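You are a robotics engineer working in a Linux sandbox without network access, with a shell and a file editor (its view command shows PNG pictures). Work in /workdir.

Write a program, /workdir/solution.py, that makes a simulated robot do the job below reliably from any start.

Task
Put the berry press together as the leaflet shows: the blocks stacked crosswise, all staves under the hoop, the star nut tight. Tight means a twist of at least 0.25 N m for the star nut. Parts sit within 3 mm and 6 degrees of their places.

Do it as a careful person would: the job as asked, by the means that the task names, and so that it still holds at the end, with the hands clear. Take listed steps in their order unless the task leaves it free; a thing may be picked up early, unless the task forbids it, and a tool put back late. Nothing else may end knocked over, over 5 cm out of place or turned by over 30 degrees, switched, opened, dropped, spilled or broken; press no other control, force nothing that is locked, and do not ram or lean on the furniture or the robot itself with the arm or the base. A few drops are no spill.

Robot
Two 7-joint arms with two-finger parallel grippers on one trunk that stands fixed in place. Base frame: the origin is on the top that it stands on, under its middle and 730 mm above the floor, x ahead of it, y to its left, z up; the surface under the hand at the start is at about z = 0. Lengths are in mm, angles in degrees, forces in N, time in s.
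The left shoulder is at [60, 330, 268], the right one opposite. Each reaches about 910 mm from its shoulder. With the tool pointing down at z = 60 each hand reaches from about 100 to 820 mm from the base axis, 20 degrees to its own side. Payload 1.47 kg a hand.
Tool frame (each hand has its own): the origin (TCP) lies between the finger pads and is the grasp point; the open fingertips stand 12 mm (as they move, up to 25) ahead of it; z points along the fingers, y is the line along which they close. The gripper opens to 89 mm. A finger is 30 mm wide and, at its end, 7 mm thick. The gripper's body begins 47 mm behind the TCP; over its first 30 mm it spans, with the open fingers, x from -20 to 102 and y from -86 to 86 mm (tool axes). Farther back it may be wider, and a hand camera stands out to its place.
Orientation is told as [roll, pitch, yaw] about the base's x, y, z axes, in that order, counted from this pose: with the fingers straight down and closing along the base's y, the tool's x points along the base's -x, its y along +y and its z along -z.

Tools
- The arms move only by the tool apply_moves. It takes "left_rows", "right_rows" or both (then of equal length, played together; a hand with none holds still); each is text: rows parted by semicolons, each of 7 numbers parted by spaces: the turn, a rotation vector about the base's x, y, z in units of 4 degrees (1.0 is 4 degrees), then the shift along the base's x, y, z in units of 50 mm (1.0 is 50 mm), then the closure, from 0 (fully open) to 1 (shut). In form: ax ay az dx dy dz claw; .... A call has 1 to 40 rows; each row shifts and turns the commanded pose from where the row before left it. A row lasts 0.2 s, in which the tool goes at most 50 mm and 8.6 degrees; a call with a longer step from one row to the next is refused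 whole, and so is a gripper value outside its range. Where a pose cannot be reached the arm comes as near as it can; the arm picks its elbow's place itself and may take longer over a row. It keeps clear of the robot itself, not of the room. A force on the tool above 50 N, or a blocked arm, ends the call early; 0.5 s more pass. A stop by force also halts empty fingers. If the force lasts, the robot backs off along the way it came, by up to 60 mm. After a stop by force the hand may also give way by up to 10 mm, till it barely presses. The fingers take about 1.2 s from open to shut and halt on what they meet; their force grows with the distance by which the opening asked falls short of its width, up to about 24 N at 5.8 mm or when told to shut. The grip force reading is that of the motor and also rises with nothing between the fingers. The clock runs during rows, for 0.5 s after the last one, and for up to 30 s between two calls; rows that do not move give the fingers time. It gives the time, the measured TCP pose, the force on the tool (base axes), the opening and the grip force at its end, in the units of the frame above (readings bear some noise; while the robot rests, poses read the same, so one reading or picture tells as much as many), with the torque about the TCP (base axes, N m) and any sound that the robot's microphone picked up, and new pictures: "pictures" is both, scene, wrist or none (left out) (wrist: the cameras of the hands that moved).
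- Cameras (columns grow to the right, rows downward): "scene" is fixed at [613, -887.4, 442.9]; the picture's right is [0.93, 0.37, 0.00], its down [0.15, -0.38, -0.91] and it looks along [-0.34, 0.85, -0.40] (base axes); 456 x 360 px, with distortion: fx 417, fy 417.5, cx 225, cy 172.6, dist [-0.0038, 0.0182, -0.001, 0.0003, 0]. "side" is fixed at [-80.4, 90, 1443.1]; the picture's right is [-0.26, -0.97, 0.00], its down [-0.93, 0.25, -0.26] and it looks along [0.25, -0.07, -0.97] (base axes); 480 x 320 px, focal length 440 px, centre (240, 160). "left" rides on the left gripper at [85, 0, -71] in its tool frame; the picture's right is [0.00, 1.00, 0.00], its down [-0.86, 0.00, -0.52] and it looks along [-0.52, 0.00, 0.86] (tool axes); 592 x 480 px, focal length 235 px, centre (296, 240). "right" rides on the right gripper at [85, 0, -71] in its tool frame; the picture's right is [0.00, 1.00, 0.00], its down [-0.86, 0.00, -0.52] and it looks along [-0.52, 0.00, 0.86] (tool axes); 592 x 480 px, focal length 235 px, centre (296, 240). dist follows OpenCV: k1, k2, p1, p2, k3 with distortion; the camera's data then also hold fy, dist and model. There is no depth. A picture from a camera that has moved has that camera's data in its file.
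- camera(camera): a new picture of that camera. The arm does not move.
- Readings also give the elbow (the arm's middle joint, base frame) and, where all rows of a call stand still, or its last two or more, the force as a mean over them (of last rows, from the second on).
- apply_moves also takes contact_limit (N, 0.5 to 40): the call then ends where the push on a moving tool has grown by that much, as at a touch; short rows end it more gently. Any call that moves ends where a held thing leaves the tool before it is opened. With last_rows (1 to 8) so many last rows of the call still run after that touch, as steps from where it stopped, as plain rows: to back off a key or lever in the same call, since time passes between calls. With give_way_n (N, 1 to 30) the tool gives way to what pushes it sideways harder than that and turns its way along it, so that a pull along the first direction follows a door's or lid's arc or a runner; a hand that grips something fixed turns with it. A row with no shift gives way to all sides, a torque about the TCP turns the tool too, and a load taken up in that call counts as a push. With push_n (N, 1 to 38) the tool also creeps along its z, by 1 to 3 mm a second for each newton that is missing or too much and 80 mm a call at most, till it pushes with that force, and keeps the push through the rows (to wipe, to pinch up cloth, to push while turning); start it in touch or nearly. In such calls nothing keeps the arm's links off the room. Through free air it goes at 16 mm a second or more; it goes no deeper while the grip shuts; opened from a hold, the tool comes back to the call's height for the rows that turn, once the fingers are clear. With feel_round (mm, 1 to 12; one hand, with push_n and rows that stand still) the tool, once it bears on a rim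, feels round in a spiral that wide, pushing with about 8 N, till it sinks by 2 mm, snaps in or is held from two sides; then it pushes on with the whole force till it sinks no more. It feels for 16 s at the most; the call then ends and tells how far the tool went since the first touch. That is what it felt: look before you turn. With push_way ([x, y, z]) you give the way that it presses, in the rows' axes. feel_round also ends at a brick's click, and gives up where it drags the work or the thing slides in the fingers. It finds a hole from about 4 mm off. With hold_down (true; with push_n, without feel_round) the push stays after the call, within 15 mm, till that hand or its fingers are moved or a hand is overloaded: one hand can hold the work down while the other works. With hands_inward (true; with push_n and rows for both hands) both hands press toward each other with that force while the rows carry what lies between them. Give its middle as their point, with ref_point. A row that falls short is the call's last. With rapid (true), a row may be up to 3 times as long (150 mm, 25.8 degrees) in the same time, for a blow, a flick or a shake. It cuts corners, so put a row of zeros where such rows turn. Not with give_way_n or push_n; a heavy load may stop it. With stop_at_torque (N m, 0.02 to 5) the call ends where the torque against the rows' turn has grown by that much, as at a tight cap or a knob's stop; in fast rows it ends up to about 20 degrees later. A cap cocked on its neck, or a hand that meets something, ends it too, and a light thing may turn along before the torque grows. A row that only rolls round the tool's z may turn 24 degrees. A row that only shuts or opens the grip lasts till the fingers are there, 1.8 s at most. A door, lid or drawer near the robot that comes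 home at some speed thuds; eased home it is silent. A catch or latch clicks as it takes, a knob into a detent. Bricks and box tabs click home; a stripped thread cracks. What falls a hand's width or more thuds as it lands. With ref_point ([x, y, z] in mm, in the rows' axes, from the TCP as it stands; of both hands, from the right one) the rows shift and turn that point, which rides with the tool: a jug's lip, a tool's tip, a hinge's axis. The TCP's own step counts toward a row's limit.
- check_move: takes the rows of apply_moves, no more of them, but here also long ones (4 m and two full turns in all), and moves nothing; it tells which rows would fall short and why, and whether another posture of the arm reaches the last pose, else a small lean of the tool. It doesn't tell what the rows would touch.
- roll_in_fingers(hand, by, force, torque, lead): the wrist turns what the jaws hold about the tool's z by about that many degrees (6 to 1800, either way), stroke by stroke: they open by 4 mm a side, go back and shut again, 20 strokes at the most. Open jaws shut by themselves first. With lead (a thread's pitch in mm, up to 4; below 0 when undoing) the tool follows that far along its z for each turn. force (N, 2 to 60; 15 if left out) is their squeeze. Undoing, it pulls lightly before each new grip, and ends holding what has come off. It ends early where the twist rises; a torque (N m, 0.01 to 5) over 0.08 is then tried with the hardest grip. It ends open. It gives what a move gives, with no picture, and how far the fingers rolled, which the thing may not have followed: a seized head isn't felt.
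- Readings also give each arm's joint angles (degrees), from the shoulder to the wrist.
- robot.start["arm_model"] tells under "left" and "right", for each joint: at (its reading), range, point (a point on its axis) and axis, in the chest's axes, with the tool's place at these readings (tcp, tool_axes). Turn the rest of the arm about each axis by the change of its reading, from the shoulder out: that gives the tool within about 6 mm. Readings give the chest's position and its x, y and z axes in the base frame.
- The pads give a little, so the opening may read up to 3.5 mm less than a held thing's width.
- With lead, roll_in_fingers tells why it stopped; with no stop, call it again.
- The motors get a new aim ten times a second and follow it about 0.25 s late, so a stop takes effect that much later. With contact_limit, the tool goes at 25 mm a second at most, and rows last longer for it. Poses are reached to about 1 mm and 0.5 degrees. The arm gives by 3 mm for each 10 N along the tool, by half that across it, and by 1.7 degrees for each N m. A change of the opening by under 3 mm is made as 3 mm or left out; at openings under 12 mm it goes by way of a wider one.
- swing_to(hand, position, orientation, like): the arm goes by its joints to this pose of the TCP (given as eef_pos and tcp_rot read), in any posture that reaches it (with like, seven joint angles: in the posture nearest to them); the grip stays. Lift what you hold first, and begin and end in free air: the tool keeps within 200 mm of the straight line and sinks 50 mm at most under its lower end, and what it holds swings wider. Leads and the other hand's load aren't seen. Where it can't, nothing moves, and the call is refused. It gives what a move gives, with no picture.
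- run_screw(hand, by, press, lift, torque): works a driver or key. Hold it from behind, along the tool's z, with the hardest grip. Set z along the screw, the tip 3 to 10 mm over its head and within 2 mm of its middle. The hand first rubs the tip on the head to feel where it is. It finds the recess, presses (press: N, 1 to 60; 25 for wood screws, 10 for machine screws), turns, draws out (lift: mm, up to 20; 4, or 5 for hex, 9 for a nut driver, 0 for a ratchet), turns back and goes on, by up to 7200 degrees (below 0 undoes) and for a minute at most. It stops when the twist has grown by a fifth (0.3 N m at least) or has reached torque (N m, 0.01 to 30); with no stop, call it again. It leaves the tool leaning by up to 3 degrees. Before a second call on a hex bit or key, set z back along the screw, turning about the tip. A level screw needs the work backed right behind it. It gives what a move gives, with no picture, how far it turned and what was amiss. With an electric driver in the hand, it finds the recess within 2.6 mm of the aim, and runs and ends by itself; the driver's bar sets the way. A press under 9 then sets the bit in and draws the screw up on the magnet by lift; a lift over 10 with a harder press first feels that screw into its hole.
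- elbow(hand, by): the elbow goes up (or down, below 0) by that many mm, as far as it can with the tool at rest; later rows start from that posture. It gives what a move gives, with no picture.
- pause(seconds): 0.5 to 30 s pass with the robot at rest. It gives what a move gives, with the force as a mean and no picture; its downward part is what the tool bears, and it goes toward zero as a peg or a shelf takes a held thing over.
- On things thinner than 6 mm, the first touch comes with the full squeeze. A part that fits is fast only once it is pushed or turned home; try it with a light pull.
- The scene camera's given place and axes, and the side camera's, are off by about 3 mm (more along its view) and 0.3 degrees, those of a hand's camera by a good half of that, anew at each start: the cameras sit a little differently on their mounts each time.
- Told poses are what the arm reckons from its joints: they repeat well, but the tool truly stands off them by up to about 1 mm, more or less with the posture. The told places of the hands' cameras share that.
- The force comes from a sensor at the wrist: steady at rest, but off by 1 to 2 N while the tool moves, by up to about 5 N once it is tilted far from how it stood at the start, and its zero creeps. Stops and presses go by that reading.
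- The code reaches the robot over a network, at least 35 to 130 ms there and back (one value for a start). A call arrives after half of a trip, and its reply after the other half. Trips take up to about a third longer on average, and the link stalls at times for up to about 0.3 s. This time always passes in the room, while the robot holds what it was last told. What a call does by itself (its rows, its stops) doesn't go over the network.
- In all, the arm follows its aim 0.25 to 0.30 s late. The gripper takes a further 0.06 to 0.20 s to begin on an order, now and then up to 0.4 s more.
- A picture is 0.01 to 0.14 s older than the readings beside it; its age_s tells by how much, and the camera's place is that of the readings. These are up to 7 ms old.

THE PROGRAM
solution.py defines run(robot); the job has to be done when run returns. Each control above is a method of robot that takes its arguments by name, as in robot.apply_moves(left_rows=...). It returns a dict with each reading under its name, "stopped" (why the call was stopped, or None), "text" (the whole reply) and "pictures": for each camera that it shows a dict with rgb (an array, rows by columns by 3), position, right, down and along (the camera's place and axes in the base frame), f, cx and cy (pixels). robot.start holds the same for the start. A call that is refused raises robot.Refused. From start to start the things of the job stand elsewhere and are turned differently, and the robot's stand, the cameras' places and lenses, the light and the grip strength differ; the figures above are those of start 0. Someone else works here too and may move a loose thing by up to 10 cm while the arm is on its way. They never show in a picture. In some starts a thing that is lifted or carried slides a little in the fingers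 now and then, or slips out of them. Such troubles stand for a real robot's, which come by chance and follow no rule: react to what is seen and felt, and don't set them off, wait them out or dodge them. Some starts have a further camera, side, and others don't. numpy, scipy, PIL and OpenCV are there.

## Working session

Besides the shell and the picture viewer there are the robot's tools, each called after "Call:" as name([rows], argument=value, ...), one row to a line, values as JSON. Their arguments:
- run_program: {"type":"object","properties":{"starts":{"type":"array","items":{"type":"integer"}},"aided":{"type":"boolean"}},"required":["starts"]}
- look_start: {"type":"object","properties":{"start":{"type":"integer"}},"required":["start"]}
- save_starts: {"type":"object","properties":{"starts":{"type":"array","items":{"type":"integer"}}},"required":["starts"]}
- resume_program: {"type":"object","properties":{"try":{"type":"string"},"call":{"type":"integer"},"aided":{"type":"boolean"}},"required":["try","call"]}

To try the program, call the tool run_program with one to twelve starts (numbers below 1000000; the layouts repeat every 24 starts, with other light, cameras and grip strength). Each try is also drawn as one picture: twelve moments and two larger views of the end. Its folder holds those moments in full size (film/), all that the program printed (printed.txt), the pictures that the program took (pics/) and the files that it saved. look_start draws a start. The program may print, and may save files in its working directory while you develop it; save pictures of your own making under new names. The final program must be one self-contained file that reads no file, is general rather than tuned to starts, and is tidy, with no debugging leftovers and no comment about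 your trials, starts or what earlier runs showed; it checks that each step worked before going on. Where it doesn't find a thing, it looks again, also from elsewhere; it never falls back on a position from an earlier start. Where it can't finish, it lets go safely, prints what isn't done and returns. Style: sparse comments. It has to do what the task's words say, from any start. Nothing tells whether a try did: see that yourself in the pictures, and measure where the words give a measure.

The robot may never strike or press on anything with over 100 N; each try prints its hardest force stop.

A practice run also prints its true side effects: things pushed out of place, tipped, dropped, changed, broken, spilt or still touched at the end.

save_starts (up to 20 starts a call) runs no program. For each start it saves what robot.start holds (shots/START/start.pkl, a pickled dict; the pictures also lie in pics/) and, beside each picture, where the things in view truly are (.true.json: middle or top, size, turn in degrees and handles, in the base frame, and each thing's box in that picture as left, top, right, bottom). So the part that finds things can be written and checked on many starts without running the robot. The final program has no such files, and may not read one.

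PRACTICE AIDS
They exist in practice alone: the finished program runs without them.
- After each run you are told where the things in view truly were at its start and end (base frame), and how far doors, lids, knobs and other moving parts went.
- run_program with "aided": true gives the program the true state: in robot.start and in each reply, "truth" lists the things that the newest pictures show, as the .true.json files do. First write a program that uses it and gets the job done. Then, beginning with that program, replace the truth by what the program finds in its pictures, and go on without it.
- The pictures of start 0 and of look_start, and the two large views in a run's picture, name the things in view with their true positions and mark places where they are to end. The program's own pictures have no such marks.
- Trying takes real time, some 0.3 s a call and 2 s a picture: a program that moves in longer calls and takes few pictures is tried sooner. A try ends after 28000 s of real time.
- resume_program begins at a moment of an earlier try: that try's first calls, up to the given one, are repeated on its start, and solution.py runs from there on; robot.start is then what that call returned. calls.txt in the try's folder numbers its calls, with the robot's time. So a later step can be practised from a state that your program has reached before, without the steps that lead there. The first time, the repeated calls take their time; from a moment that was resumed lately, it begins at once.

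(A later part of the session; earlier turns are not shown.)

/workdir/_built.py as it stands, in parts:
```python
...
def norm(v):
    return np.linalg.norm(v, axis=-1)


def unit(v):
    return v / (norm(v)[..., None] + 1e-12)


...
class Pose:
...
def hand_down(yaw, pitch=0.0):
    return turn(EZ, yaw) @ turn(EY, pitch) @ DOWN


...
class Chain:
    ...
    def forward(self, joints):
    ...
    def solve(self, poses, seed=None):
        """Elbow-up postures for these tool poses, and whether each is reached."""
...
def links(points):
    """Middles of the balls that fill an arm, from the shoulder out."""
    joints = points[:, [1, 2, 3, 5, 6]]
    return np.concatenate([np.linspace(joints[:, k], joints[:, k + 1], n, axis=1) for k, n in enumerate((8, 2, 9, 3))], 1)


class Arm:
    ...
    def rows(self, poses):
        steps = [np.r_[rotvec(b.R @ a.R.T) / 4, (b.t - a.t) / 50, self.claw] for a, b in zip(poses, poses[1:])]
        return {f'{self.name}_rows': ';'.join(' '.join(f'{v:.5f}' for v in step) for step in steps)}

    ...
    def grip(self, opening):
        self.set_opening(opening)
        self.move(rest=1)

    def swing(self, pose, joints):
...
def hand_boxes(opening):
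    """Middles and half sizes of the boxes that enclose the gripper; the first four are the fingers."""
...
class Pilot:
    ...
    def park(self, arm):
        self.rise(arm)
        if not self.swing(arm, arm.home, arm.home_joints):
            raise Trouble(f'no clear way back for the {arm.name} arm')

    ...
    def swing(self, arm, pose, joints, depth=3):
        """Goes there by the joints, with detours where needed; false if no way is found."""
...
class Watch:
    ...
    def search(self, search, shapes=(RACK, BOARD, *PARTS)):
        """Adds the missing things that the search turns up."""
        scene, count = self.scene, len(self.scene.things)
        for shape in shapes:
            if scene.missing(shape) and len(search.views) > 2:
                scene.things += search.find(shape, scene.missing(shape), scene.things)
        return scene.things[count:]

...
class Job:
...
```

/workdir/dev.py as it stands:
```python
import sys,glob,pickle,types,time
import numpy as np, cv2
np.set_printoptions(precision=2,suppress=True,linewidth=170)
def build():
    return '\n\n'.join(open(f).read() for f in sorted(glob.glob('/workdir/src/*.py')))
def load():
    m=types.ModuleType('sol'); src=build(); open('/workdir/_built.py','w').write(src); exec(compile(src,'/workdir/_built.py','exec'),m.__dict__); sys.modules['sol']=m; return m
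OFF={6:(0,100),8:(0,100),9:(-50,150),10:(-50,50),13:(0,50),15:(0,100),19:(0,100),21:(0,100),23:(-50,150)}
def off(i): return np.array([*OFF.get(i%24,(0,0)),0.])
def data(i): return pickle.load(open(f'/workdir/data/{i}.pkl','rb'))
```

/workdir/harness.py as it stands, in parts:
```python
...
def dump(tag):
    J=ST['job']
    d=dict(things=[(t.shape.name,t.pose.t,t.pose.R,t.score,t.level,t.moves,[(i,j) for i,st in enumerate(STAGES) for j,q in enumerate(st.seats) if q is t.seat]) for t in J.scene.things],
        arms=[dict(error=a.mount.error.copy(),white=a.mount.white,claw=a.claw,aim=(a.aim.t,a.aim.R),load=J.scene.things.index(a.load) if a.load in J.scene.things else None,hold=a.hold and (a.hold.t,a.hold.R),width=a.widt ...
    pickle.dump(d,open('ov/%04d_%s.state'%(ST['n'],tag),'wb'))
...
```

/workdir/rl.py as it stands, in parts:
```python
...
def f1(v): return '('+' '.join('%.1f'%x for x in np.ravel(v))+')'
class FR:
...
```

```bash
cd /workdir; ./brief 028_start3 028_start4 028_start5 028_start6
```

```text
== 028_start3
  99   113  168 SURVEY  ['(-0.0 0.6 -3.3 -1.9 2.4 -2.6)', '(0.2 -1.2 -0.0 -1.1 -0.4 -2.1)'] missing []
 162   268  325    REFUSED swing_to it found no way there; nothing moved
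 164   270  327    REFUSED swing_to it found no way there; nothing moved
 166   272  329    REFUSED swing_to it found no way there; nothing moved
 168   275  331    REFUSED swing_to it found no way there; nothing moved
 170   276  332    REFUSED swing_to it found no way there; nothing moved
 170   276  332 TROUBLE no clear way for the left arm
 171   276  334    REFUSED swing_to it found no way there; nothing moved
 173   281  336    REFUSED swing_to it found no way there; nothing moved
 175   284  338    REFUSED swing_to it found no way there; nothing moved
 177   288  340    REFUSED swing_to it found no way there; nothing moved
 179   289  341    REFUSED swing_to it found no way there; nothing moved
 179   289  341 TROUBLE no clear way for the left arm
 197   328  385 PLAN lower blocks 4.2s block (154.4 -33.4 10.9) y83.9 t90.0 sc0.83L right ASIDE to (224.9 95.1 19.1) gap 5.8 18.7 cost 8.3 2.0 0.8 w 26 op 48 38 tilt 0 0
 203   341  393 TROUBLE could not make out or take hold of: block
 203   341  393 FIND [array([154.38, -33.39,  10.92])]
 214   357  404   GONE ['block (154.4 -33.4 10.9) y83.9 t90.0 sc0.28L']
 229   369  414 AUDIT 5
 279   409  459 SURVEY  ['(-0.0 0.6 -3.3 -1.9 2.4 -2.6)', '(0.2 -1.2 -0.0 -1.1 -0.4 -2.1)'] missing []
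 279   409  460 PLAN lower blocks 0.8s block (95.4 45.7 11.0) y87.1 t90.0 sc0.82L left ASIDE to (224.9 95.1 21.1) gap 15.5 26.9 cost 4.6 1.5 10.4 w 74 op 89.0 86 tilt 29 60
 318   489  539 PLAN upper blocks 1.3s block (47.7 241.7 13.1) y-34.1 t0.0 sc0.80L left ASIDE to (224.8 245.1 21.3) gap 12.7 30.0 cost 12.4 3.0 8.3 w 22 op 44 34 tilt 44 45
 321   493  541    REFUSED swing_to it found no way there; nothing moved
 324   498  545    REFUSED swing_to it found no way there; nothing moved
 326   502  547    REFUSED swing_to it found no way there; nothing moved
 328   504  548    REFUSED swing_to it found no way there; nothing moved
 328   504  548 TROUBLE no clear way for the left arm
 328   504  549 PLAN upper blocks 1.4s block (47.7 241.7 13.1) y-34.1 t0.0 sc0.80L left ASIDE to (224.8 245.1 21.3) gap 5.1 30.0 cost 28.3 1.5 8.3 w 22 op 31 34 tilt 44 45
 329   504  550    REFUSED swing_to it found no way there; nothing moved
 331   507  551    REFUSED swing_to it found no way there; nothing moved
 333   512  554    REFUSED swing_to it found no way there; nothing moved
 335   515  556    REFUSED swing_to it found no way there; nothing moved
 337   517  557    REFUSED swing_to it found no way there; nothing moved
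 337   517  558 TROUBLE no clear way for the left arm
 337   517  588 PLAN upper blocks 30.8s block (159.3 -406.4 16.4) y4.6 t7.8 sc0.76 right ASIDE to (224.9 95.1 21.1) gap 11.0 18.6 cost 9.2 4.5 6.3 w 22 op 44 34 tilt 37 45
 377   621  778 PLAN failed upper blocks could not make out or take hold of: block
 377   621  778 TROUBLE could not make out or take hold of: block
 377   621  778 FIND [array([ 47.69, 241.68,  13.05])]
 385   659  800 SURVEY  ['(-0.0 0.6 -3.3 -1.9 2.4 -2.6)', '(0.2 -1.2 -0.0 -1.1 -0.4 -2.1)'] missing []
 385   659  801 PLAN upper blocks 1.1s block (47.7 241.7 13.1) y-34.1 t0.0 sc0.80L left ASIDE to (224.8 245.1 21.3) gap 12.7 30.0 cost 12.4 3.0 8.3 w 22 op 44 34 tilt 44 45
 386   659  802    REFUSED swing_to it found no way there; nothing moved
 388   665  805    REFUSED swing_to it found no way there; nothing moved
 390   667  807    REFUSED swing_to it found no way there; nothing moved
 392   670  809    REFUSED swing_to it found no way there; nothing moved
 394   672  810    REFUSED swing_to it found no way there; nothing moved
 394   672  810 TROUBLE no clear way for the left arm
 394   672  811 PLAN upper blocks 1.2s block (47.7 241.7 13.1) y-34.1 t0.0 sc0.80L left ASIDE to (224.8 245.1 21.3) gap 5.1 30.0 cost 28.3 1.5 8.3 w 22 op 31 34 tilt 44 45
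 395   672  812    REFUSED swing_to it found no way there; nothing moved
 397   675  813    REFUSED swing_to it found no way there; nothing moved
 399   680  816    REFUSED swing_to it found no way there; nothing moved
 401   684  817    REFUSED swing_to it found no way there; nothing moved
 403   686  819    REFUSED swing_to it found no way there; nothing moved
 403   686  819 TROUBLE no clear way for the left arm
 403   686  910 PLAN failed upper blocks could not make out or take hold of: block
 403   686  910 TROUBLE could not make out or take hold of: block
 403   686  910 FIND [array([ 47.69, 241.68,  13.05])]
 409   721  929 SURVEY  ['(-0.0 0.6 -3.3 -1.9 2.4 -2.6)', '(0.2 -1.2 -0.0 -1.1 -0.4 -2.1)'] missing []
 409   721  930 PLAN upper blocks 1.4s block (47.7 241.7 13.1) y-34.1 t0.0 sc0.80L left ASIDE to (224.8 245.1 21.3) gap 12.7 30.0 cost 12.4 3.0 8.3 w 22 op 44 34 tilt 44 45
 410   721  931    REFUSED swing_to it found no way there; nothing moved
 412   723  932    REFUSED swing_to it found no way there; nothing moved
 414   729  935    REFUSED swing_to it found no way there; nothing moved
 416   733  937    REFUSED swing_to it found no way there; nothing moved
 418   735  938    REFUSED swing_to it found no way there; nothing moved
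 418   735  939 TROUBLE no clear way for the left arm
 418   735  940 PLAN upper blocks 1.5s block (47.7 241.7 13.1) y-34.1 t0.0 sc0.80L left ASIDE to (224.8 245.1 21.3) gap 5.1 30.0 cost 28.3 1.5 8.3 w 22 op 31 34 tilt 44 45
 419   735  941    REFUSED swing_to it found no way there; nothing moved
 421   738  942    REFUSED swing_to it found no way there; nothing moved
 423   742  945    REFUSED swing_to it found no way there; nothing moved
 425   746  947    REFUSED swing_to it found no way there; nothing moved
 427   748  948    REFUSED swing_to it found no way there; nothing moved
 427   748  948 TROUBLE no clear way for the left arm
 427   748 1042 PLAN failed upper blocks could not make out or take hold of: block
 427   748 1042 TROUBLE could not make out or take hold of: block
 427   748 1042 FIND [array([ 47.69, 241.68,  13.05])]
 433   782 1060 SURVEY  ['(-0.0 0.6 -3.3 -1.9 2.4 -2.6)', '(0.2 -1.2 -0.0 -1.1 -0.4 -2.1)'] missing []
 433   782 1061 PLAN upper blocks 1.1s block (47.7 241.7 13.1) y-34.1 t0.0 sc0.80L left ASIDE to (224.8 245.1 21.3) gap 12.7 30.0 cost 12.4 3.0 8.3 w 22 op 44 34 tilt 44 45
 434   782 1062    REFUSED swing_to it found no way there; nothing moved
 436   785 1063    REFUSED swing_to it found no way there; nothing moved
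 438   791 1067    REFUSED swing_to it found no way there; nothing moved
 440   794 1069    REFUSED swing_to it found no way there; nothing moved
 442   797 1071    REFUSED swing_to it found no way there; nothing moved
 442   797 1071 TROUBLE no clear way for the left arm
 442   797 1072 PLAN upper blocks 1.2s block (47.7 241.7 13.1) y-34.1 t0.0 sc0.80L left ASIDE to (224.8 245.1 21.3) gap 5.1 30.0 cost 28.3 1.5 8.3 w 22 op 31 34 tilt 44 45
 443   797 1073    REFUSED swing_to it found no way there; nothing moved
 445   800 1074    REFUSED swing_to it found no way there; nothing moved
 447   804 1077    REFUSED swing_to it found no way there; nothing moved
 449   808 1079    REFUSED swing_to it found no way there; nothing moved
 451   810 1080    REFUSED swing_to it found no way there; nothing moved
 451   810 1080 TROUBLE no clear way for the left arm
 451   810 1080 ABORT 6 seated, best 6
 451   810 1080 END undone ['upper blocks', 'thrust disc', 'staves', 'hoop', 'star nut'] robot time 647
== 028_start4
 103   122  167 SURVEY  ['(-1.3 -0.4 -3.8 0.4 0.8 -0.6)', '(0.5 1.0 -0.7 -0.2 1.3 1.7)'] missing []
 167   287  344    REFUSED swing_to it found no way there; nothing moved
 169   290  346    REFUSED swing_to it found no way there; nothing moved
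 178   310  363 TROUBLE the right hand did not get through
 179   311  364   REPLAN put 4
 210   366  426 PLAN upper blocks 0.7s block (153.3 29.2 11.0) y98.8 t90.0 sc0.79L right ASIDE to (224.9 95.5 21.0) gap 4.5 26.8 cost 14.2 1.5 9.9 w 74 op 89.0 86 tilt 30 60
 249   441  502 PLAN upper blocks 0.7s block (136.4 -414.2 13.0) y92.4 t0.0 sc0.74L right ASIDE to (224.9 95.5 21.0) gap 10.3 25.0 cost 10.8 1.5 6.3 w 22 op 44 34 tilt 44 45
 298   532  591 TROUBLE could not make out or take hold of: thrust disc
 298   532  591 FIND [array([ 391.42, -262.09,   12.97])]
 327   558  611   GONE ['thrust disc (391.4 -262.1 13.0) y-180.0 t0.0 sc0.78L']
 327   558  612 SURVEY  ['(-1.3 -0.4 -3.8 0.4 0.8 -0.6)', '(0.5 1.0 -0.7 -0.2 1.3 1.7)'] missing []
 471   817  912 AUDIT 5
 508   887 1014 PLAN staves 16.8s stave (576.1 264.2 14.1) y65.3 t89.8 sc0.72 left ASIDE to (364.8 265.6 23.5) gap 1.5 30.0 cost 22.2 2.0 1.0 w 12 op 34 24 tilt 1 0
 567  1016 1160 PLAN failed staves could not make out or take hold of: stave
 567  1016 1160 TROUBLE could not make out or take hold of: stave
 567  1016 1160 FIND [array([578.26, 292.82,   4.22])]
 586  1035 1174 SURVEY  ['(-1.3 -0.4 -3.8 0.4 0.8 -0.6)', '(0.5 1.0 -0.7 -0.2 1.3 1.7)'] missing []
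 586  1035 1177 PLAN failed staves could not make out or take hold of: stave
 586  1035 1177 TROUBLE could not make out or take hold of: stave
 586  1035 1177 FIND [array([578.26, 292.82,   4.22])]
 604  1048 1187 SURVEY  ['(-1.3 -0.4 -3.8 0.4 0.8 -0.6)', '(0.5 1.0 -0.7 -0.2 1.3 1.7)'] missing []
 604  1048 1190 PLAN failed staves could not make out or take hold of: stave
 604  1048 1190 TROUBLE could not make out or take hold of: stave
 604  1048 1190 FIND [array([578.26, 292.82,   4.22])]
 622  1063 1201 SURVEY  ['(-1.3 -0.4 -3.8 0.4 0.8 -0.6)', '(0.5 1.0 -0.7 -0.2 1.3 1.7)'] missing []
 622  1063 1204 PLAN failed staves could not make out or take hold of: stave
 622  1063 1204 TROUBLE could not make out or take hold of: stave
 622  1063 1204 FIND [array([578.26, 292.82,   4.22])]
 640  1078 1216 SURVEY  ['(-1.3 -0.4 -3.8 0.4 0.8 -0.6)', '(0.5 1.0 -0.7 -0.2 1.3 1.7)'] missing []
 640  1078 1219 PLAN failed staves could not make out or take hold of: stave
 640  1078 1219 TROUBLE could not make out or take hold of: stave
 640  1078 1219 FIND [array([578.26, 292.82,   4.22])]
 658  1094 1231 SURVEY  ['(-1.3 -0.4 -3.8 0.4 0.8 -0.6)', '(0.5 1.0 -0.7 -0.2 1.3 1.7)'] missing []
 658  1094 1233 PLAN failed staves could not make out or take hold of: stave
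 658  1094 1233 TROUBLE could not make out or take hold of: stave
 658  1094 1233 FIND [array([578.26, 292.82,   4.22])]
 676  1109 1244 SURVEY  ['(-1.3 -0.4 -3.8 0.4 0.8 -0.6)', '(0.5 1.0 -0.7 -0.2 1.3 1.7)'] missing []
 676  1109 1247 PLAN failed staves could not make out or take hold of: stave
 676  1109 1247 TROUBLE could not make out or take hold of: stave
 676  1109 1247 FIND [array([578.26, 292.82,   4.22])]
 694  1124 1258 SURVEY  ['(-1.3 -0.4 -3.8 0.4 0.8 -0.6)', '(0.5 1.0 -0.7 -0.2 1.3 1.7)'] missing []
 694  1124 1261 PLAN failed staves could not make out or take hold of: stave
 694  1124 1261 TROUBLE could not make out or take hold of: stave
 694  1124 1261 FIND [array([578.26, 292.82,   4.22])]
 712  1140 1273 SURVEY  ['(-1.3 -0.4 -3.8 0.4 0.8 -0.6)', '(0.5 1.0 -0.7 -0.2 1.3 1.7)'] missing []
 712  1140 1276 PLAN failed staves could not make out or take hold of: stave
 712  1140 1276 TROUBLE could not make out or take hold of: stave
 712  1140 1276 FIND [array([578.26, 292.82,   4.22])]
 730  1156 1289 SURVEY  ['(-1.3 -0.4 -3.8 0.4 0.8 -0.6)', '(0.5 1.0 -0.7 -0.2 1.3 1.7)'] missing []
 730  1156 1289 ABORT 17 seated, best 17
 730  1156 1289 END undone ['staves', 'hoop', 'star nut'] robot time 1157
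== 028_start5
 103   117  164 SURVEY  ['(-2.5 -0.7 -2.3 0.7 -1.6 0.7)', '(0.8 0.1 -1.5 1.6 -2.5 2.6)'] missing []
 166   275  335    REFUSED swing_to it found no way there; nothing moved
 168   277  336    REFUSED swing_to it found no way there; nothing moved
 170   279  338    REFUSED swing_to it found no way there; nothing moved
 172   281  339    REFUSED swing_to it found no way there; nothing moved
 174   284  341    REFUSED swing_to it found no way there; nothing moved
 174   284  341 TROUBLE no clear way for the right arm
 229   385  457 PLAN upper blocks 2.2s block (165.5 -235.5 18.0) y12.9 t9.1 sc0.76 left ASIDE to (224.7 95.0 21.0) gap 10.1 22.2 cost 3.2 3.0 2.4 w 22 op 44 34 tilt 6 15
 233   393  462 TROUBLE the block is out of reach this way
 233   393  464 PLAN upper blocks 2.4s block (165.5 -235.5 18.0) y-167.1 t9.1 sc0.76 left ASIDE to (224.7 95.0 21.0) gap 9.0 30.0 cost 6.3 3.0 7.1 w 22 op 44 34 tilt 36 45
 284   484  563 TROUBLE the right hand did not get through
 285   485  563 FIND [array([ 389.53, -246.11,  129.25])]
 314   507  582 SURVEY  ['(-2.5 -0.7 -2.3 0.7 -1.6 0.7)', '(0.8 0.1 -1.5 1.6 -2.5 2.6)'] missing []
 360   590  677 TROUBLE the left hand did not get through
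 361   591  680 FIND [array([429.39, 246.01, 124.35])]
 387   609  704 SURVEY  ['(-2.5 -0.7 -2.3 0.7 -1.6 0.7)', '(0.8 0.1 -1.5 1.6 -2.5 2.6)'] missing []
 424   676  796   CHECK stave (391.6 -112.6 86.3) y-128.9 t0.1 sc0.47L seated (0.7 3.1) ERR(0.6 0.4 0.3) true y-126.0 t0 
 494   787  919 AUDIT 5
 572   928 1105   LOWER  calls 4 height 0.2 side (0.8 -1.1)
 605   989 1172 TROUBLE the left hand did not get through
 606   990 1175 FIND [array([364.1 , 105.23, 112.98])]
 631  1016 1202 SURVEY  ['(-2.5 -0.7 -2.3 0.7 -1.6 0.7)', '(0.8 0.1 -1.5 1.6 -2.5 2.6)'] missing []
 688  1125 1368 ABORT nut engaged
 688  1125 1368 END undone [] robot time 1262
== 028_start6
 103   117  169 SURVEY  ['(0.4 -0.0 -3.9 1.1 0.8 0.0)', '(0.0 -1.3 -1.7 -3.7 -0.2 0.1)'] missing []
 177   300  353 TROUBLE no clear way back for the right arm
 178   302  355   REPLAN put 4
 212   363  432 PLAN upper blocks 5.7s block (147.6 -58.9 10.9) y112.1 t90.0 sc0.74L right ASIDE to (224.7 194.6 18.9) gap 11.5 22.4 cost 3.6 2.0 0.9 w 26 op 41 38 tilt 0 0
 233   407  476 PLAN upper blocks 1.0s block (225.0 194.3 19.0) y81.4 t90.0 sc0.51L left ASIDE to (224.7 194.6 20.9) gap 23.4 26.9 cost 4.0 1.5 11.0 w 74 op 89.0 86 tilt 30 60
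 245   434  501    SOUND ['thud']
 245   434  501 TROUBLE the left arm was stopped on its way
 246   434  502 FIND [array([224.23, 195.36, 183.05])]
 262   447  514 SURVEY  ['(0.4 -0.0 -3.9 1.1 0.8 0.0)', '(0.0 -1.3 -1.7 -3.7 -0.2 0.1)'] missing []
 262   447  515 PLAN upper blocks 0.7s block (238.9 220.0 19.0) y124.0 t90.0 sc0.76L right ASIDE to (234.7 224.6 20.9) gap 9.4 11.7 cost 6.9 1.5 7.2 w 74 op 89.0 86 tilt 44 45
 264   456  520    REFUSED swing_to it found no way there; nothing moved
 266   458  521    REFUSED swing_to it found no way there; nothing moved
 268   460  523    REFUSED swing_to it found no way there; nothing moved
 270   463  525    REFUSED swing_to it found no way there; nothing moved
 272   465  526    REFUSED swing_to it found no way there; nothing moved
 272   465  526 TROUBLE no clear way for the right arm
 272   465  527 PLAN upper blocks 0.9s block (238.9 220.0 19.0) y-56.0 t90.0 sc0.76L right ASIDE to (234.7 224.6 20.9) gap 18.1 22.6 cost 6.7 1.5 8.4 w 74 op 89.0 86 tilt 29 60
 280   486  545 TROUBLE the right hand did not get through
 281   487  546   REPLAN put 4
 313   541  606 PLAN upper blocks 2.3s block (171.6 -274.8 19.0) y63.2 t166.9 sc0.69 right ASIDE to (224.7 194.6 20.9) gap 8.9 27.9 cost 14.2 1.5 5.6 w 22 op 44 34 tilt 40 45
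 323   561  624    REFUSED swing_to it found no way there; nothing moved
 324   561  625    REFUSED swing_to it found no way there; nothing moved
 568  1006 1162    REFUSED swing_to it found no way there; nothing moved
 713  1269 1537   LOWER  calls 17 height 13.7 side (-1.4 0.9)
 715  1278 1581 ABORT nut engaged
 715  1278 1581 END undone [] robot time 1467
```

```bash
cd /workdir && ./lg 028_start3 160 180 all | cut -c1-185; ./lg 028_start3 318 338 all | cut -c1-185; grep -h "CHECK [lr]" runs/028_*/log.txt | cut -c20-330 | sed 's/[0-9.]\+/N/g' | sort | uniq -c | sort -rn | head -20
```

```text
 160   265  323       . apply r (314.9 -46.8 193.7) (0.5 -0.3 -90.2) F (0.0 -0.1 0.2) op 60.0 j7 -41 
 161   268  325       . swing r (269.5 -470.4 350.1) (0.1 -0.3 79.6) F (0.1 -0.2 0.4) op 60.0 j7 66 
 162   268  325    REFUSED swing_to it found no way there; nothing moved
 163   270  327       . swing l (421.5 168.0 300.8) (4.4 -3.5 -108.5) F (-0.2 0.2 0.3) op 60.4 j7 93 
 164   270  327    REFUSED swing_to it found no way there; nothing moved
 165   272  329       . swing l (269.1 470.3 350.0) (0.2 -0.3 -80.0) F (0.0 0.0 0.0) op 60.4 j7 66 
 166   272  329    REFUSED swing_to it found no way there; nothing moved
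 167   275  331       . swing l (421.5 169.1 301.0) (4.2 -3.6 -108.2) F (-0.2 -0.1 0.2) op 60.4 j7 93 
 168   275  331    REFUSED swing_to it found no way there; nothing moved
 169   276  332       . swing l (341.0 -34.5 257.9) (5.2 -5.8 -122.0) F (-0.4 0.0 0.0) op 60.4 j7 107 
 170   276  332    REFUSED swing_to it found no way there; nothing moved
 170   276  332 TROUBLE no clear way for the left arm
 170   276  333 PLAN lower blocks 1.1s block (149.5 -187.0 16.0) y-44.3 t7.6 sc0.77 left final to (340.6 -54.1 71.1) gap 8.5 8.6 cost 7.2 1.5 4.3 w 74 op 89.0 86 tilt 24 30
 171   276  334    REFUSED swing_to it found no way there; nothing moved
 172   281  336       . swing l (249.0 -121.5 229.8) (16.0 4.8 141.0) F (-0.3 0.3 0.3) op 60.4 j7 13 
 173   281  336    REFUSED swing_to it found no way there; nothing moved
 174   284  338       . swing l (270.7 469.7 350.4) (0.2 0.2 -79.8) F (-0.2 -0.1 0.2) op 60.4 j7 67 
 175   284  338    REFUSED swing_to it found no way there; nothing moved
 176   288  340       . swing l (413.9 147.2 295.8) (13.3 7.6 158.4) F (-0.3 0.1 0.1) op 60.4 j7 -8 
 177   288  340    REFUSED swing_to it found no way there; nothing moved
 178   289  341       . swing l (329.3 -45.0 254.4) (8.8 18.9 101.6) F (-0.4 0.4 0.1) op 60.4 j7 -45 
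 179   289  341    REFUSED swing_to it found no way there; nothing moved
 179   289  341 TROUBLE no clear way for the left arm
 179   289  344 PLAN lower blocks 3.1s block (149.5 -187.0 16.0) y135.7 t7.6 sc0.77 right final to (340.6 -96.1 71.1) gap 8.5 8.8 cost 12.5 1.5 3.3 w 74 op 89.0 86 tilt 24 30
 180   296  348       . swing l (270.6 469.8 350.1) (0.1 -0.2 -79.9) F (-0.2 0.0 0.1) op 60.4 j7 67 
 318   489  537    refine block (338.2 -51.2 69.1) y179.7 t0.4 sc0.38L moved (-0.5 1.5 0.0) 0.3 ERR(-1.8 1.8 0.1) true y0.0 t180 True
 318   489  538    press moved (-0.2 0.2 0.0) 0.01 (338.5 -72.8 8.5 0.2 0.0 0.0)
 318   489  538   CHECK block (338.2 -51.2 69.1) y179.7 t0.4 sc0.38L seated (0.9 0.4) ERR(-1.8 1.8 0.1) true y0.0 t180 
 318   489  539 PLAN upper blocks 1.3s block (47.7 241.7 13.1) y-34.1 t0.0 sc0.80L left ASIDE to (224.8 245.1 21.3) gap 12.7 30.0 cost 12.4 3.0 8.3 w 22 op 44 34 tilt 44 45
 319   491  540       . apply l (338.6 -48.3 195.7) (-0.3 14.5 89.5) F (-0.3 0.0 0.1) op 86.1 j7 -49 
 320   493  541       . swing l (203.9 81.6 177.2) (13.2 14.5 29.6) F (-0.1 0.0 0.0) op 86.1 j7 -107 
 321   493  541    REFUSED swing_to it found no way there; nothing moved
 322   494  542       . apply l (204.3 81.9 199.0) (13.2 14.5 29.7) F (-0.1 -0.1 -0.1) op 86.1 j7 -107 
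 323   498  544       . swing l (269.5 469.4 349.9) (0.0 0.0 -79.8) F (-0.1 -0.4 -0.1) op 86.1 j7 66 
 324   498  545    REFUSED swing_to it found no way there; nothing moved
 325   502  547       . swing l (240.4 275.0 253.2) (20.7 -9.3 120.7) F (-0.2 0.6 0.0) op 86.1 j7 -49 
 326   502  547    REFUSED swing_to it found no way there; nothing moved
 327   504  548       . swing l (165.0 223.2 219.0) (29.6 17.3 48.6) F (0.1 0.6 -0.1) op 86.1 j7 -107 
 328   504  548    REFUSED swing_to it found no way there; nothing moved
 328   504  548 TROUBLE no clear way for the left arm
 328   504  549 PLAN upper blocks 1.4s block (47.7 241.7 13.1) y-34.1 t0.0 sc0.80L left ASIDE to (224.8 245.1 21.3) gap 5.1 30.0 cost 28.3 1.5 8.3 w 22 op 31 34 tilt 44 45
 329   504  550    REFUSED swing_to it found no way there; nothing moved
 330   507  551       . swing l (112.0 219.0 207.7) (21.7 33.9 11.5) F (0.5 0.7 -0.2) op 86.1 j7 -135 
 331   507  551    REFUSED swing_to it found no way there; nothing moved
 332   512  554       . swing l (270.0 470.4 349.7) (-0.3 -0.2 -79.8) F (-0.1 0.1 -0.2) op 86.1 j7 66 
 333   512  554    REFUSED swing_to it found no way there; nothing moved
 334   515  556       . swing l (228.5 272.8 255.7) (20.8 -8.8 120.7) F (-0.1 0.4 -0.1) op 86.1 j7 -48 
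 335   515  556    REFUSED swing_to it found no way there; nothing moved
 336   517  557       . swing l (148.0 226.0 222.0) (29.2 17.7 48.8) F (0.0 0.6 -0.3) op 86.1 j7 -105 
 337   517  557    REFUSED swing_to it found no way there; nothing moved
 337   517  558 TROUBLE no clear way for the left arm
 337   517  588 PLAN upper blocks 30.8s block (159.3 -406.4 16.4) y4.6 t7.8 sc0.76 right ASIDE to (224.9 95.1 21.1) gap 11.0 18.6 cost 9.2 4.5 6.3 w 22 op 44 34 tilt 37 45
 338   551  606       . swing l (270.2 469.8 349.5) (0.2 0.2 -80.0) F (-0.4 -0.6 0.0) op 86.1 j7 66 
      4 CHECK right hand would fall short: row N (row N: joint N, N at its end (N is at the shoulder); short by N mm and N degrees; another posture of the arm reaches the last pose)
      3 CHECK right hand would fall short: row N (row N: the arm would meet the robot's body; short by N mm and N degrees; another posture of the arm reaches the last pose)
      3 CHECK left hand would fall short: row N (row N: joint N, N at its end (N is at the shoulder); short by N mm and N degrees; another posture of the arm reaches the last pose)
      3 CHECK left hand would fall short: row N (row N: joint N at its end (N is at the shoulder); short by N mm and N degrees; another posture of the arm reaches the last pose)
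      1 CHECK right hand would fall short: row N (row N: joint N at its end (N is at the shoulder); short by N mm and N degrees; another posture of the arm reaches the last pose)
      1 CHECK left hand would fall short: row N, N (row N: the arm would meet the other arm; short by N mm and N degrees; another posture of the arm reaches the last pose)
      1 CHECK left hand would fall short: row N (row N: the arm would meet the robot's body; short by N mm and N degrees; another posture of the arm reaches the last pose)
      1 CHECK left hand would fall short: row N (row N: joint N, N, N at its end (N is at the shoulder); short by N mm and N degrees; another posture of the arm reaches the last pose)
```

```bash
cd /workdir && ./lg 028_start4 172 182 all | cut -c1-185; echo; ./lg 028_start6 170 180 all | cut -c1-185; echo;  ./lg 028_start6 276 283 all | cut -c1-185; echo; ./lg 028_start5 229 234 all | cut -c1-385; echo; ./lg 028_start6 680 715 all | cut -c1-165
```

```text
 174   302  353       . apply r (225.6 306.7 84.4) (0.2 15.0 -62.9) F (-0.4 -0.4 0.5) op 88.8 j7 -52 
 175   302  354    refine block (222.6 310.3 21.0) y26.9 t0.0 sc0.53L moved (-0.6 0.1 0.0) 0.1 ERR(-0.4 0.3 -0.0) true y-153.0 t0 
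 176   305  355       . apply r (225.2 307.0 35.0) (0.2 15.0 -62.9) F (0.1 -0.4 0.3) op 88.8 j7 -53 
 177   307  360       . apply r (225.3 307.0 35.3) (0.2 15.0 -62.9) F (0.1 -0.2 0.5) op 74.0 j7 -53 
 178   310  363       . apply r (224.6 306.9 179.7) (0.2 15.0 -62.9) F (-0.3 -0.5 0.0) op 74.0 j7 -50 
 178   310  363 TROUBLE the right hand did not get through
 179   311  364       . apply r (224.7 306.9 179.4) (0.2 15.0 -62.9) F (-0.3 -0.2 -0.3) op 74.0 j7 -50 
 179   311  364   REPLAN put 4
 180   314  367       . swing r (339.7 -98.4 195.7) (0.2 14.8 -89.7) F (-0.5 -0.7 -0.2) op 74.0 j7 -66 
 182   314  368    load block (339.6 -94.3 181.5) y-0.1 t0.2 sc0.53L in hand (0.0 -0.1 -0.2) (-0.0 0.0 0.2) ERR(-0.4 0.7 -0.5) true y-180.0 t0
 182   314  368    press moved (-0.9 -1.0 0.0) 0.02 (339.5 -75.2 8.2 -0.1 0.0 -0.0)

 170   286  342       . swing r (75.3 -159.1 197.2) (-0.4 -28.6 -35.9) F (0.3 0.4 0.4) op 59.6 j7 -33 
 173   292  346       . apply r (76.0 -159.2 74.8) (-0.4 -28.5 -36.1) F (-0.1 0.3 0.2) op 88.8 j7 -26 
 174   292  346    refine block (81.5 -163.3 12.7) y53.4 t0.5 sc0.72 moved (0.4 0.1 0.4) 1.2 ERR(-0.5 -0.3 -0.3) true y-126.0 t0 
 175   295  348       . apply r (75.6 -158.7 25.3) (-0.7 -29.5 -36.5) F (0.0 0.7 0.5) op 88.8 j7 -20 
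 176   297  350       . apply r (75.6 -158.8 25.3) (-0.5 -29.7 -36.4) F (0.0 0.4 0.5) op 74.1 j7 -20 
 177   300  353       . apply r (76.2 -158.9 197.7) (-0.4 -29.8 -36.5) F (-0.1 0.4 -0.1) op 74.1 j7 -32 
 177   300  353 TROUBLE no clear way back for the right arm
 178   302  355       . apply r (76.2 -158.8 197.4) (-0.4 -29.8 -36.5) F (-0.1 0.3 0.0) op 74.1 j7 -32 
 178   302  355   REPLAN put 4
 179   304  358       . swing r (27.6 -38.2 229.5) (-5.2 -10.2 -145.6) F (0.2 0.2 -0.4) op 74.1 j7 45 
 180   307  360       . swing r (340.5 -3.9 196.6) (-0.1 -29.9 90.1) F (-0.4 0.4 -0.5) op 74.1 j7 103 

 276   478  534       . apply r (231.5 214.5 85.8) (0.2 -30.0 33.7) F (0.3 0.5 -0.2) op 88.8 j7 -92 
 277   478  535    refine block (236.9 219.9 19.0) y124.0 t90.0 sc0.73L moved (-2.0 -0.1 0.0) 0.0 ERR(-2.1 -0.1 -0.0) true y-56.0 t90 
 278   481  536       . apply r (228.7 215.2 35.4) (0.2 -30.0 33.7) F (0.0 0.3 -0.2) op 88.8 j7 -82 
 279   483  541       . apply r (228.8 214.8 36.2) (0.3 -30.1 33.8) F (0.4 1.9 1.8) op 74.1 j7 -82 
 280   486  545       . apply r (228.7 214.7 183.5) (0.0 -30.0 33.9) F (0.3 0.5 -0.7) op 74.1 j7 -106 
 280   486  545 TROUBLE the right hand did not get through
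 281   487  546       . apply r (228.8 214.6 183.0) (0.0 -30.0 33.9) F (0.2 0.3 -0.6) op 74.1 j7 -106 
 281   487  546   REPLAN put 4
 282   489  547       . swing r (285.5 198.2 130.2) (-7.6 8.2 0.0) F (0.5 0.2 -0.7) op 74.1 j7 -116 
 283   490  549       . swing r (251.8 224.9 194.0) (-0.2 59.8 -0.5) F (0.2 -0.1 -0.1) op 74.1 j7 -124 

 229   385  455    refine block (318.4 -76.8 94.9) y-89.9 t0.2 sc0.50L moved (-0.8 -0.9 0.0) 0.1 ERR(0.4 -0.8 -0.1) true y-90.0 t0 True
 229   385  455    press moved (-0.3 0.0 0.0) 0.01 (339.8 -76.0 8.4 -0.1 0.1 0.0)
 229   385  455   CHECK block (318.4 -76.8 94.9) y-89.9 t0.2 sc0.50L seated (1.0 0.2) ERR(0.4 -0.8 -0.1) true y-90.0 t0 
 229   385  457 PLAN upper blocks 2.2s block (165.5 -235.5 18.0) y12.9 t9.1 sc0.76 left ASIDE to (224.7 95.0 21.0) gap 10.1 22.2 cost 3.2 3.0 2.4 w 22 op 44 34 tilt 6 15
 230   388  459       . apply r (326.0 -76.4 197.4) (0.1 -29.8 179.8) F (-0.9 -0.4 0.0) op 86.0 j7 28 
 231   390  460       . swing r (269.5 -469.9 350.5) (0.0 -0.1 79.9) F (-0.3 0.8 -0.5) op 86.0 j7 66 
 232   393  462       . swing l (189.4 -226.8 211.6) (2.7 -6.1 -168.1) F (-0.5 0.8 -0.4) op 60.0 j7 84 
 233   393  462    CHECK left hand would fall short: row 1, 2 (row 1: the arm would meet the other arm; short by 119.0 mm and 0.0 degrees; another posture of the arm reaches the last pose)
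 233   393  462 TROUBLE the block is out of reach this way
 233   393  464 PLAN upper blocks 2.4s block (165.5 -235.5 18.0) y-167.1 t9.1 sc0.76 left ASIDE to (224.7 95.0 21.0) gap 9.0 30.0 cost 6.3 3.0 7.1 w 22 op 44 34 tilt 36 45
 234   399  467       . swing l (264.5 -219.9 251.4) (20.7 0.3 102.5) F (-0.9 -0.4 0.9) op 60.0 j7 -19 

 680  1216 1441       . apply r (289.8 68.8 197.0) (-0.2 0.1 -131.9) F (-0.3 0.2 -1.0) op 35.2 j7 12 
 681  1216 1442    refine hoop (338.3 25.9 130.0) y48.0 t0.1 sc0.76L moved (0.2 0.3 -0.1) 0.0  True
 681  1216 1442    press moved (0.3 -0.3 0.0) 0.03 (338.9 25.1 8.2 -0.1 -0.0 0.1)
 681  1216 1442   CHECK hoop (338.3 25.9 130.0) y48.0 t0.1 sc0.76L seated (1.0 0.1)  
 681  1216 1442 PLAN star nut 0.1s star nut (279.6 -144.8 32.0) y19.4 t2.0 sc0.45 left final to (338.9 25.1 132.1) gap 28.4 30.0 cost 1.1 0.0 0.6 w 44 op 66 56 tilt 
 682  1219 1443       . swing r (269.2 -469.7 350.2) (-0.1 0.1 80.0) F (0.2 0.3 -1.4) op 35.2 j7 66 
 683  1222 1446       . swing l (278.8 -144.6 223.7) (-0.3 2.0 139.4) F (-0.1 0.2 1.5) op 23.9 j7 26 
 686  1228 1449       . apply l (278.8 -144.1 113.9) (-0.3 2.0 139.4) F (-0.3 0.1 1.6) op 65.5 j7 27 
 687  1228 1450    refine star nut (280.7 -144.9 32.0) y138.2 t2.3 sc0.37 moved (1.1 -0.2 -0.0) 1.2  
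 688  1232 1452       . apply l (279.2 -144.1 64.0) (0.0 2.3 138.2) F (-0.2 0.3 1.7) op 65.5 j7 26 
 689  1234 1458       . apply l (279.8 -144.0 64.2) (0.1 2.3 138.1) F (-1.1 0.3 2.3) op 43.2 j7 25 
 690  1237 1462       . apply l (279.8 -144.0 224.4) (0.0 2.3 138.1) F (-0.3 0.2 0.5) op 43.2 j7 24 
 691  1240 1465       . swing l (338.6 25.3 237.8) (0.1 0.2 -77.7) F (-0.4 0.4 0.6) op 43.2 j7 150 
 693  1240 1466    load star nut (338.4 26.4 205.0) y-77.5 t0.0 sc0.18 in hand (1.1 -0.1 0.5) (-0.0 -0.1 -0.1) 
 693  1240 1466    press moved (1.4 1.0 0.0) 0.21 (340.3 26.0 8.2 0.0 -0.0 -0.2)
 694  1243 1468       . apply l (340.0 25.0 196.5) (0.1 0.2 -77.8) F (-0.3 0.3 0.5) op 43.2 j7 150 
 695  1243 1469    load star nut (339.7 26.6 163.5) y-77.6 t0.0 sc0.19 in hand (0.5 -0.0 0.2) (0.0 -0.0 -0.0) 
 695  1243 1469    press moved (0.1 0.1 0.0) 0.12 (340.4 26.1 8.4 0.0 -0.0 -0.3)
 696  1244 1470       . apply l (341.2 24.2 196.0) (0.1 0.2 -78.3) F (-0.1 0.4 0.6) op 43.2 j7 150 
 697  1246 1474       . apply l (341.0 24.2 192.0) (0.1 0.3 -78.3) F (-0.8 0.5 1.2) op 43.2 j7 150 stopped in row 6 (left hand): TOUCH
 698  1247 1479       . apply l (340.8 24.5 191.6) (0.1 0.3 -78.3) F (-0.9 0.9 1.3) op 43.2 j7 150 stopped in row 4 (left hand): TOUCH
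 699  1248 1482       . apply l (340.3 26.1 195.2) (0.1 0.2 -78.3) F (-0.3 0.3 0.4) op 43.2 j7 149 
 700  1250 1486       . apply l (340.7 25.7 191.2) (0.1 0.2 -78.3) F (-0.3 0.5 0.4) op 43.2 j7 149 stopped in row 6 (left hand): TOUCH
 701  1251 1489       . apply l (340.9 22.7 194.3) (0.1 0.2 -78.3) F (-0.2 0.2 0.4) op 43.2 j7 150 
 702  1253 1492       . apply l (341.1 22.8 192.8) (0.1 0.2 -78.3) F (-0.1 0.4 1.7) op 43.2 j7 150 stopped in row 4 (left hand): TOUCH
 703  1254 1495       . apply l (339.7 23.9 195.3) (0.1 0.2 -78.3) F (-0.2 0.4 0.5) op 43.2 j7 150 
 704  1256 1499       . apply l (340.0 24.1 191.9) (0.2 0.3 -78.3) F (0.1 1.4 1.4) op 43.2 j7 150 stopped in row 5 (left hand): TOUCH
 705  1257 1502       . apply l (341.9 24.9 195.4) (0.1 0.2 -78.3) F (-0.1 0.2 0.3) op 43.2 j7 149 
 706  1258 1506       . apply l (342.9 24.8 192.8) (0.1 0.2 -78.3) F (-0.3 0.3 2.0) op 43.2 j7 149 stopped in row 5 (left hand): TOUCH
 707  1260 1509       . apply l (340.4 27.1 195.4) (0.1 0.2 -78.3) F (-0.1 0.3 0.6) op 43.2 j7 149 
 708  1262 1515       . apply l (340.4 25.8 190.6) (0.2 0.1 -78.4) F (-0.3 0.5 1.0) op 43.2 j7 149 stopped in row 6 (left hand): TOUCH
 709  1263 1519       . apply l (341.2 21.5 194.6) (0.1 0.2 -78.3) F (-0.3 0.5 0.3) op 43.2 j7 150 
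 710  1265 1522       . apply l (341.6 21.5 192.6) (0.1 0.2 -78.3) F (-0.1 0.7 1.7) op 43.2 j7 150 stopped in row 5 (left hand): TOUCH
 711  1266 1525       . apply l (339.5 24.9 195.7) (0.1 0.2 -78.3) F (-0.2 0.2 0.5) op 43.2 j7 149 
 712  1268 1532       . apply l (340.2 25.2 188.2) (0.2 0.2 -78.3) F (1.2 -0.4 -1.2) op 43.2 j7 149 stopped in row 7 (left hand): TOUCH
 713  1269 1537       . apply l (340.2 25.2 188.2) (0.2 0.2 -78.3) F (1.1 -0.1 -1.6) op 43.2 j7 149 
 713  1269 1537   LOWER  calls 17 height 13.7 side (-1.4 0.9)
 714  1277 1576       . apply l (340.2 25.3 186.7) (0.1 0.3 11.6) F (-4.4 -1.3 3.7) op 43.2 j7 -120 
 715  1278 1581       . apply l (340.2 25.2 186.7) (0.1 0.3 11.4) F (-3.0 0.2 2.1) op 43.2 j7 -120 stopped in row 4 (left hand): TOUCH
 715  1278 1581 ABORT nut engaged
 715  1278 1581 END undone [] robot time 1467
```

```bash
cd /workdir && cp solution.py /tmp/sol_dev.py && cat > solution.py <<'EOF'
import sys; sys.path.insert(0,'/workdir')
import dev,pickle,re,numpy as np
S=dev.load(); globals().update({k:v for k,v in S.__dict__.items() if not k.startswith('__')})
def run(robot):
    J=Job(robot); L,R=J.arms; out=[]
    J.pilot.park(R)
    for op in (89,44):
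      L.grip(op)
      for yaw in range(0,360,45):
        for pitch in (0,30,-30,45,-45):
            if op==44 and (yaw%90 or abs(pitch)==30): continue
            p=Pose((300,60,290),hand_down(yaw,pitch))
            (q,),(ok,)=L.chain.solve([p])
            if not ok or abs(q[6])>165 or not L.swing(p,q): continue
            for name,a,b in (('other',(300,-100),(60,-330)),('other',(230,-60),(60,-330)),('own',(250,140),(60,330)),('own',(130,110),(60,330)),('mast',(280,0),(0,0))):
                for z in (40,200):
                    A,B=Pose((*a,z),p.R),Pose((*b,z),p.R)
                    t=robot.check_move(**L.rows([L.aim,A,B]))['text']
                    out.append(dict(op=op,yaw=yaw,pitch=pitch,name=name,A=A.t,B=B.t,R=p.R,q=L.joints,text=t,other=R.joints))
    pickle.dump(dict(out=out,start={k:v for k,v in robot.start.items() if k!='pictures'}),open('probe.pkl','wb'))
EOF
```

```text
(no output)
```

Call:
run_program(starts=[3], aided=true)

```text
start 3: the program ran to its end; ended at 127 s after 520 calls; force stops 0; side effects: none; picture: runs/029_start3/film.png
truly, at the start (base frame, mm): round strainer middle [360.0, 110.0, 18.0], turned -90.0 degrees; half pressing plate middle [391.0, 260.0, 16.0], turned -90.0 degrees; half pressing plate middle [291.0, 264.0, 16.0], turned 80.0 degrees; press block middle [48.0, 242.0, 13.0], turned -34.0 degrees; press block middle [154.0, -33.0, 11.0], turned 84.0 degrees; press block middle [150.0, -187.0, 17.0], turned 136.0 degrees; press block middle [159.0, -406.0, 18.0], turned -175.0 degrees; red thrust disc middle [390.0, -245.0, 13.0], turned -90.0 degrees; basket stave middle [506.0, -66.0, 58.0], turned 36.0 degrees; basket stave middle [552.0, 118.0, 6.0], turned -142.0 degrees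; basket stave middle [541.0, 239.0, 50.0], turned 11.0 degrees; basket stave middle [538.0, 353.0, 50.0], turned 125.0 degrees; basket stave middle [542.0, 289.0, 50.0], turned 45.0 degrees; basket stave middle [532.0, -130.0, 50.0], turned -88.0 degrees; basket stave middle [519.0, -206.0, 50.0], turned 88.0 degrees; basket stave middle [433.0, -296.0, 58.0], turned -174.0 degrees
truly, at the end (base frame, mm): round strainer middle [360.0, 110.0, 18.0], turned -90.0 degrees; half pressing plate middle [391.0, 260.0, 16.0], turned -90.0 degrees; half pressing plate middle [291.0, 264.0, 16.0], turned 80.0 degrees; press block middle [48.0, 242.0, 13.0], turned -34.0 degrees; press block middle [154.0, -33.0, 11.0], turned 84.0 degrees; press block middle [150.0, -187.0, 17.0], turned 136.0 degrees; press block middle [159.0, -406.0, 18.0], turned -175.0 degrees; red thrust disc middle [390.0, -245.0, 13.0], turned -90.0 degrees; basket stave middle [506.0, -66.0, 58.0], turned 36.0 degrees; basket stave middle [552.0, 118.0, 6.0], turned -142.0 degrees; basket stave middle [541.0, 239.0, 50.0], turned 11.0 degrees; basket stave middle [538.0, 353.0, 50.0], turned 125.0 degrees; basket stave middle [542.0, 289.0, 50.0], turned 45.0 degrees; basket stave middle [532.0, -130.0, 50.0], turned -88.0 degrees; basket stave middle [519.0, -206.0, 50.0], turned 88.0 degrees; basket stave middle [433.0, -296.0, 58.0], turned -174.0 degrees
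```

```bash
cd /workdir && cp /tmp/sol_dev.py solution.py && cat > t_probe.py <<'EOF'
from rl import *
import re
d=pickle.load(open('runs/029_start3/probe.pkl','rb')); J=Job(FR(d['start'])); L,R=J.arms
print(collections.Counter(re.sub(r'[0-9.]+','N',o['text'])[:150] for o in d['out']).most_common(12))
def surf(op):
    P=[]
    for k,(m,h) in enumerate(zip(*hand_boxes(op))):
        g=np.array(list(itertools.product(*[np.linspace(-x,x,max(2,int(x/3))) for x in h])))
        P.append(np.c_[g+m,np.full(len(g),k)])
    return np.concatenate(P)
rows=[]
for o in d['out']:
    m=re.search(r'row (\d): (.*?); short by ([0-9.]+) mm and ([0-9.]+)',o['text'])
    if not m or m[1]!='2' or 'meet' not in m[2] or float(m[4])>1: continue
    t=o['B']+unit(o['A']-o['B'])*float(m[3]); p=Pose(t,o['R'])
    (q,),(ok,)=L.chain.solve([p],o['q'])
    s=surf(o['op']); P=p(s[:,:3]); c=o['B'][:2]
    pts=L.chain.forward(q[None])[2]; lk=links(pts)[0]
    if o['name']=='mast':
        dd=cKDTree(J.scene.things[0].skin).query(P)[0]; dl=cKDTree(J.scene.things[0].skin).query(lk[-8:])[0]
    else:
        dd=norm(P[:,:2]-c); dl=norm(lk[-8:,:2]-c)
    k=dd.argmin()
    ob=links(R.chain.forward(o['other'][None])[2])[0]
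    rows.append((o['name'],o['op'],o['yaw'],o['pitch'],int(t[2]),m[2][18:],f1(t),'%.0f'%norm(t[:2]-c),'hand %.0f box %d z %.0f'%(dd[k],s[k,3],P[k,2]),'link %.0f k%d z %.0f'%(dl.min(),dl.argmin(),lk[-8:][dl.argmin(),2]),'oth %.0f %.0f'%(cKDTree(ob).query(P)[0].min(),cKDTree(ob).query(lk)[0].min()),'j4 %.0f'%q[3],ok))
for r in sorted(rows,key=lambda r:(r[0],r[4],r[3]))[::int(sys.argv[2])]:
    if r[0]==sys.argv[1]: print(*r)
EOF
python3 t_probe.py other 2
```

```text
[("left hand would fall short: row N (row N: the arm would meet the robot's body; short by N mm and N degrees; no clear posture reaches the last pose fro", 255), ('left hand would fall short: row N (row N: the arm would meet the other arm; short by N mm and N degrees; no clear posture reaches the last pose from h', 137), ('left hand would fall short: row N (row N: joint N at its end (N is at the shoulder); short by N mm and N degrees; no clear posture reaches the last po', 22), ('left hand would fall short: row N (row N: joint N, N at its end (N is at the shoulder); short by N mm and N degrees; no clear posture reaches the last', 15), ("left hand would fall short: row N, N (row N: the arm would meet the robot's body; short by N mm and N degrees; no clear posture reaches the last pose ", 9), ('left hand would fall short: row N, N (row N: joint N at its end (N is at the shoulder); short by N mm and N degrees; no clear posture reaches the last', 8), ('every row is in reach', 7), ('left hand would fall short: row N, N (row N: the arm would meet the other arm; short by N mm and N degrees; no clear posture reaches the last pose fro', 6), ('left hand would fall short: row N (row N: the arm is stretched; short by N mm and N degrees; no clear posture reaches the last pose from here)', 6), ("left hand would fall short: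 row N (row N: the arm would meet the robot's body; short by N mm and N degrees; another posture of the arm reaches the las", 4), ('left hand would fall short: row N, N (row N: joint N, N at its end (N is at the shoulder); short by N mm and N degrees; no clear posture reaches the l', 1)]Traceback (most recent call last):
  File "/workdir/t_probe.py", line 26, in <module>
    for r in sorted(rows,key=lambda r:(r[0],r[4],r[3]))[::int(sys.argv[2])]:
                                                              ^^^
NameError: name 'sys' is not defined. Did you forget to import 'sys'?
```

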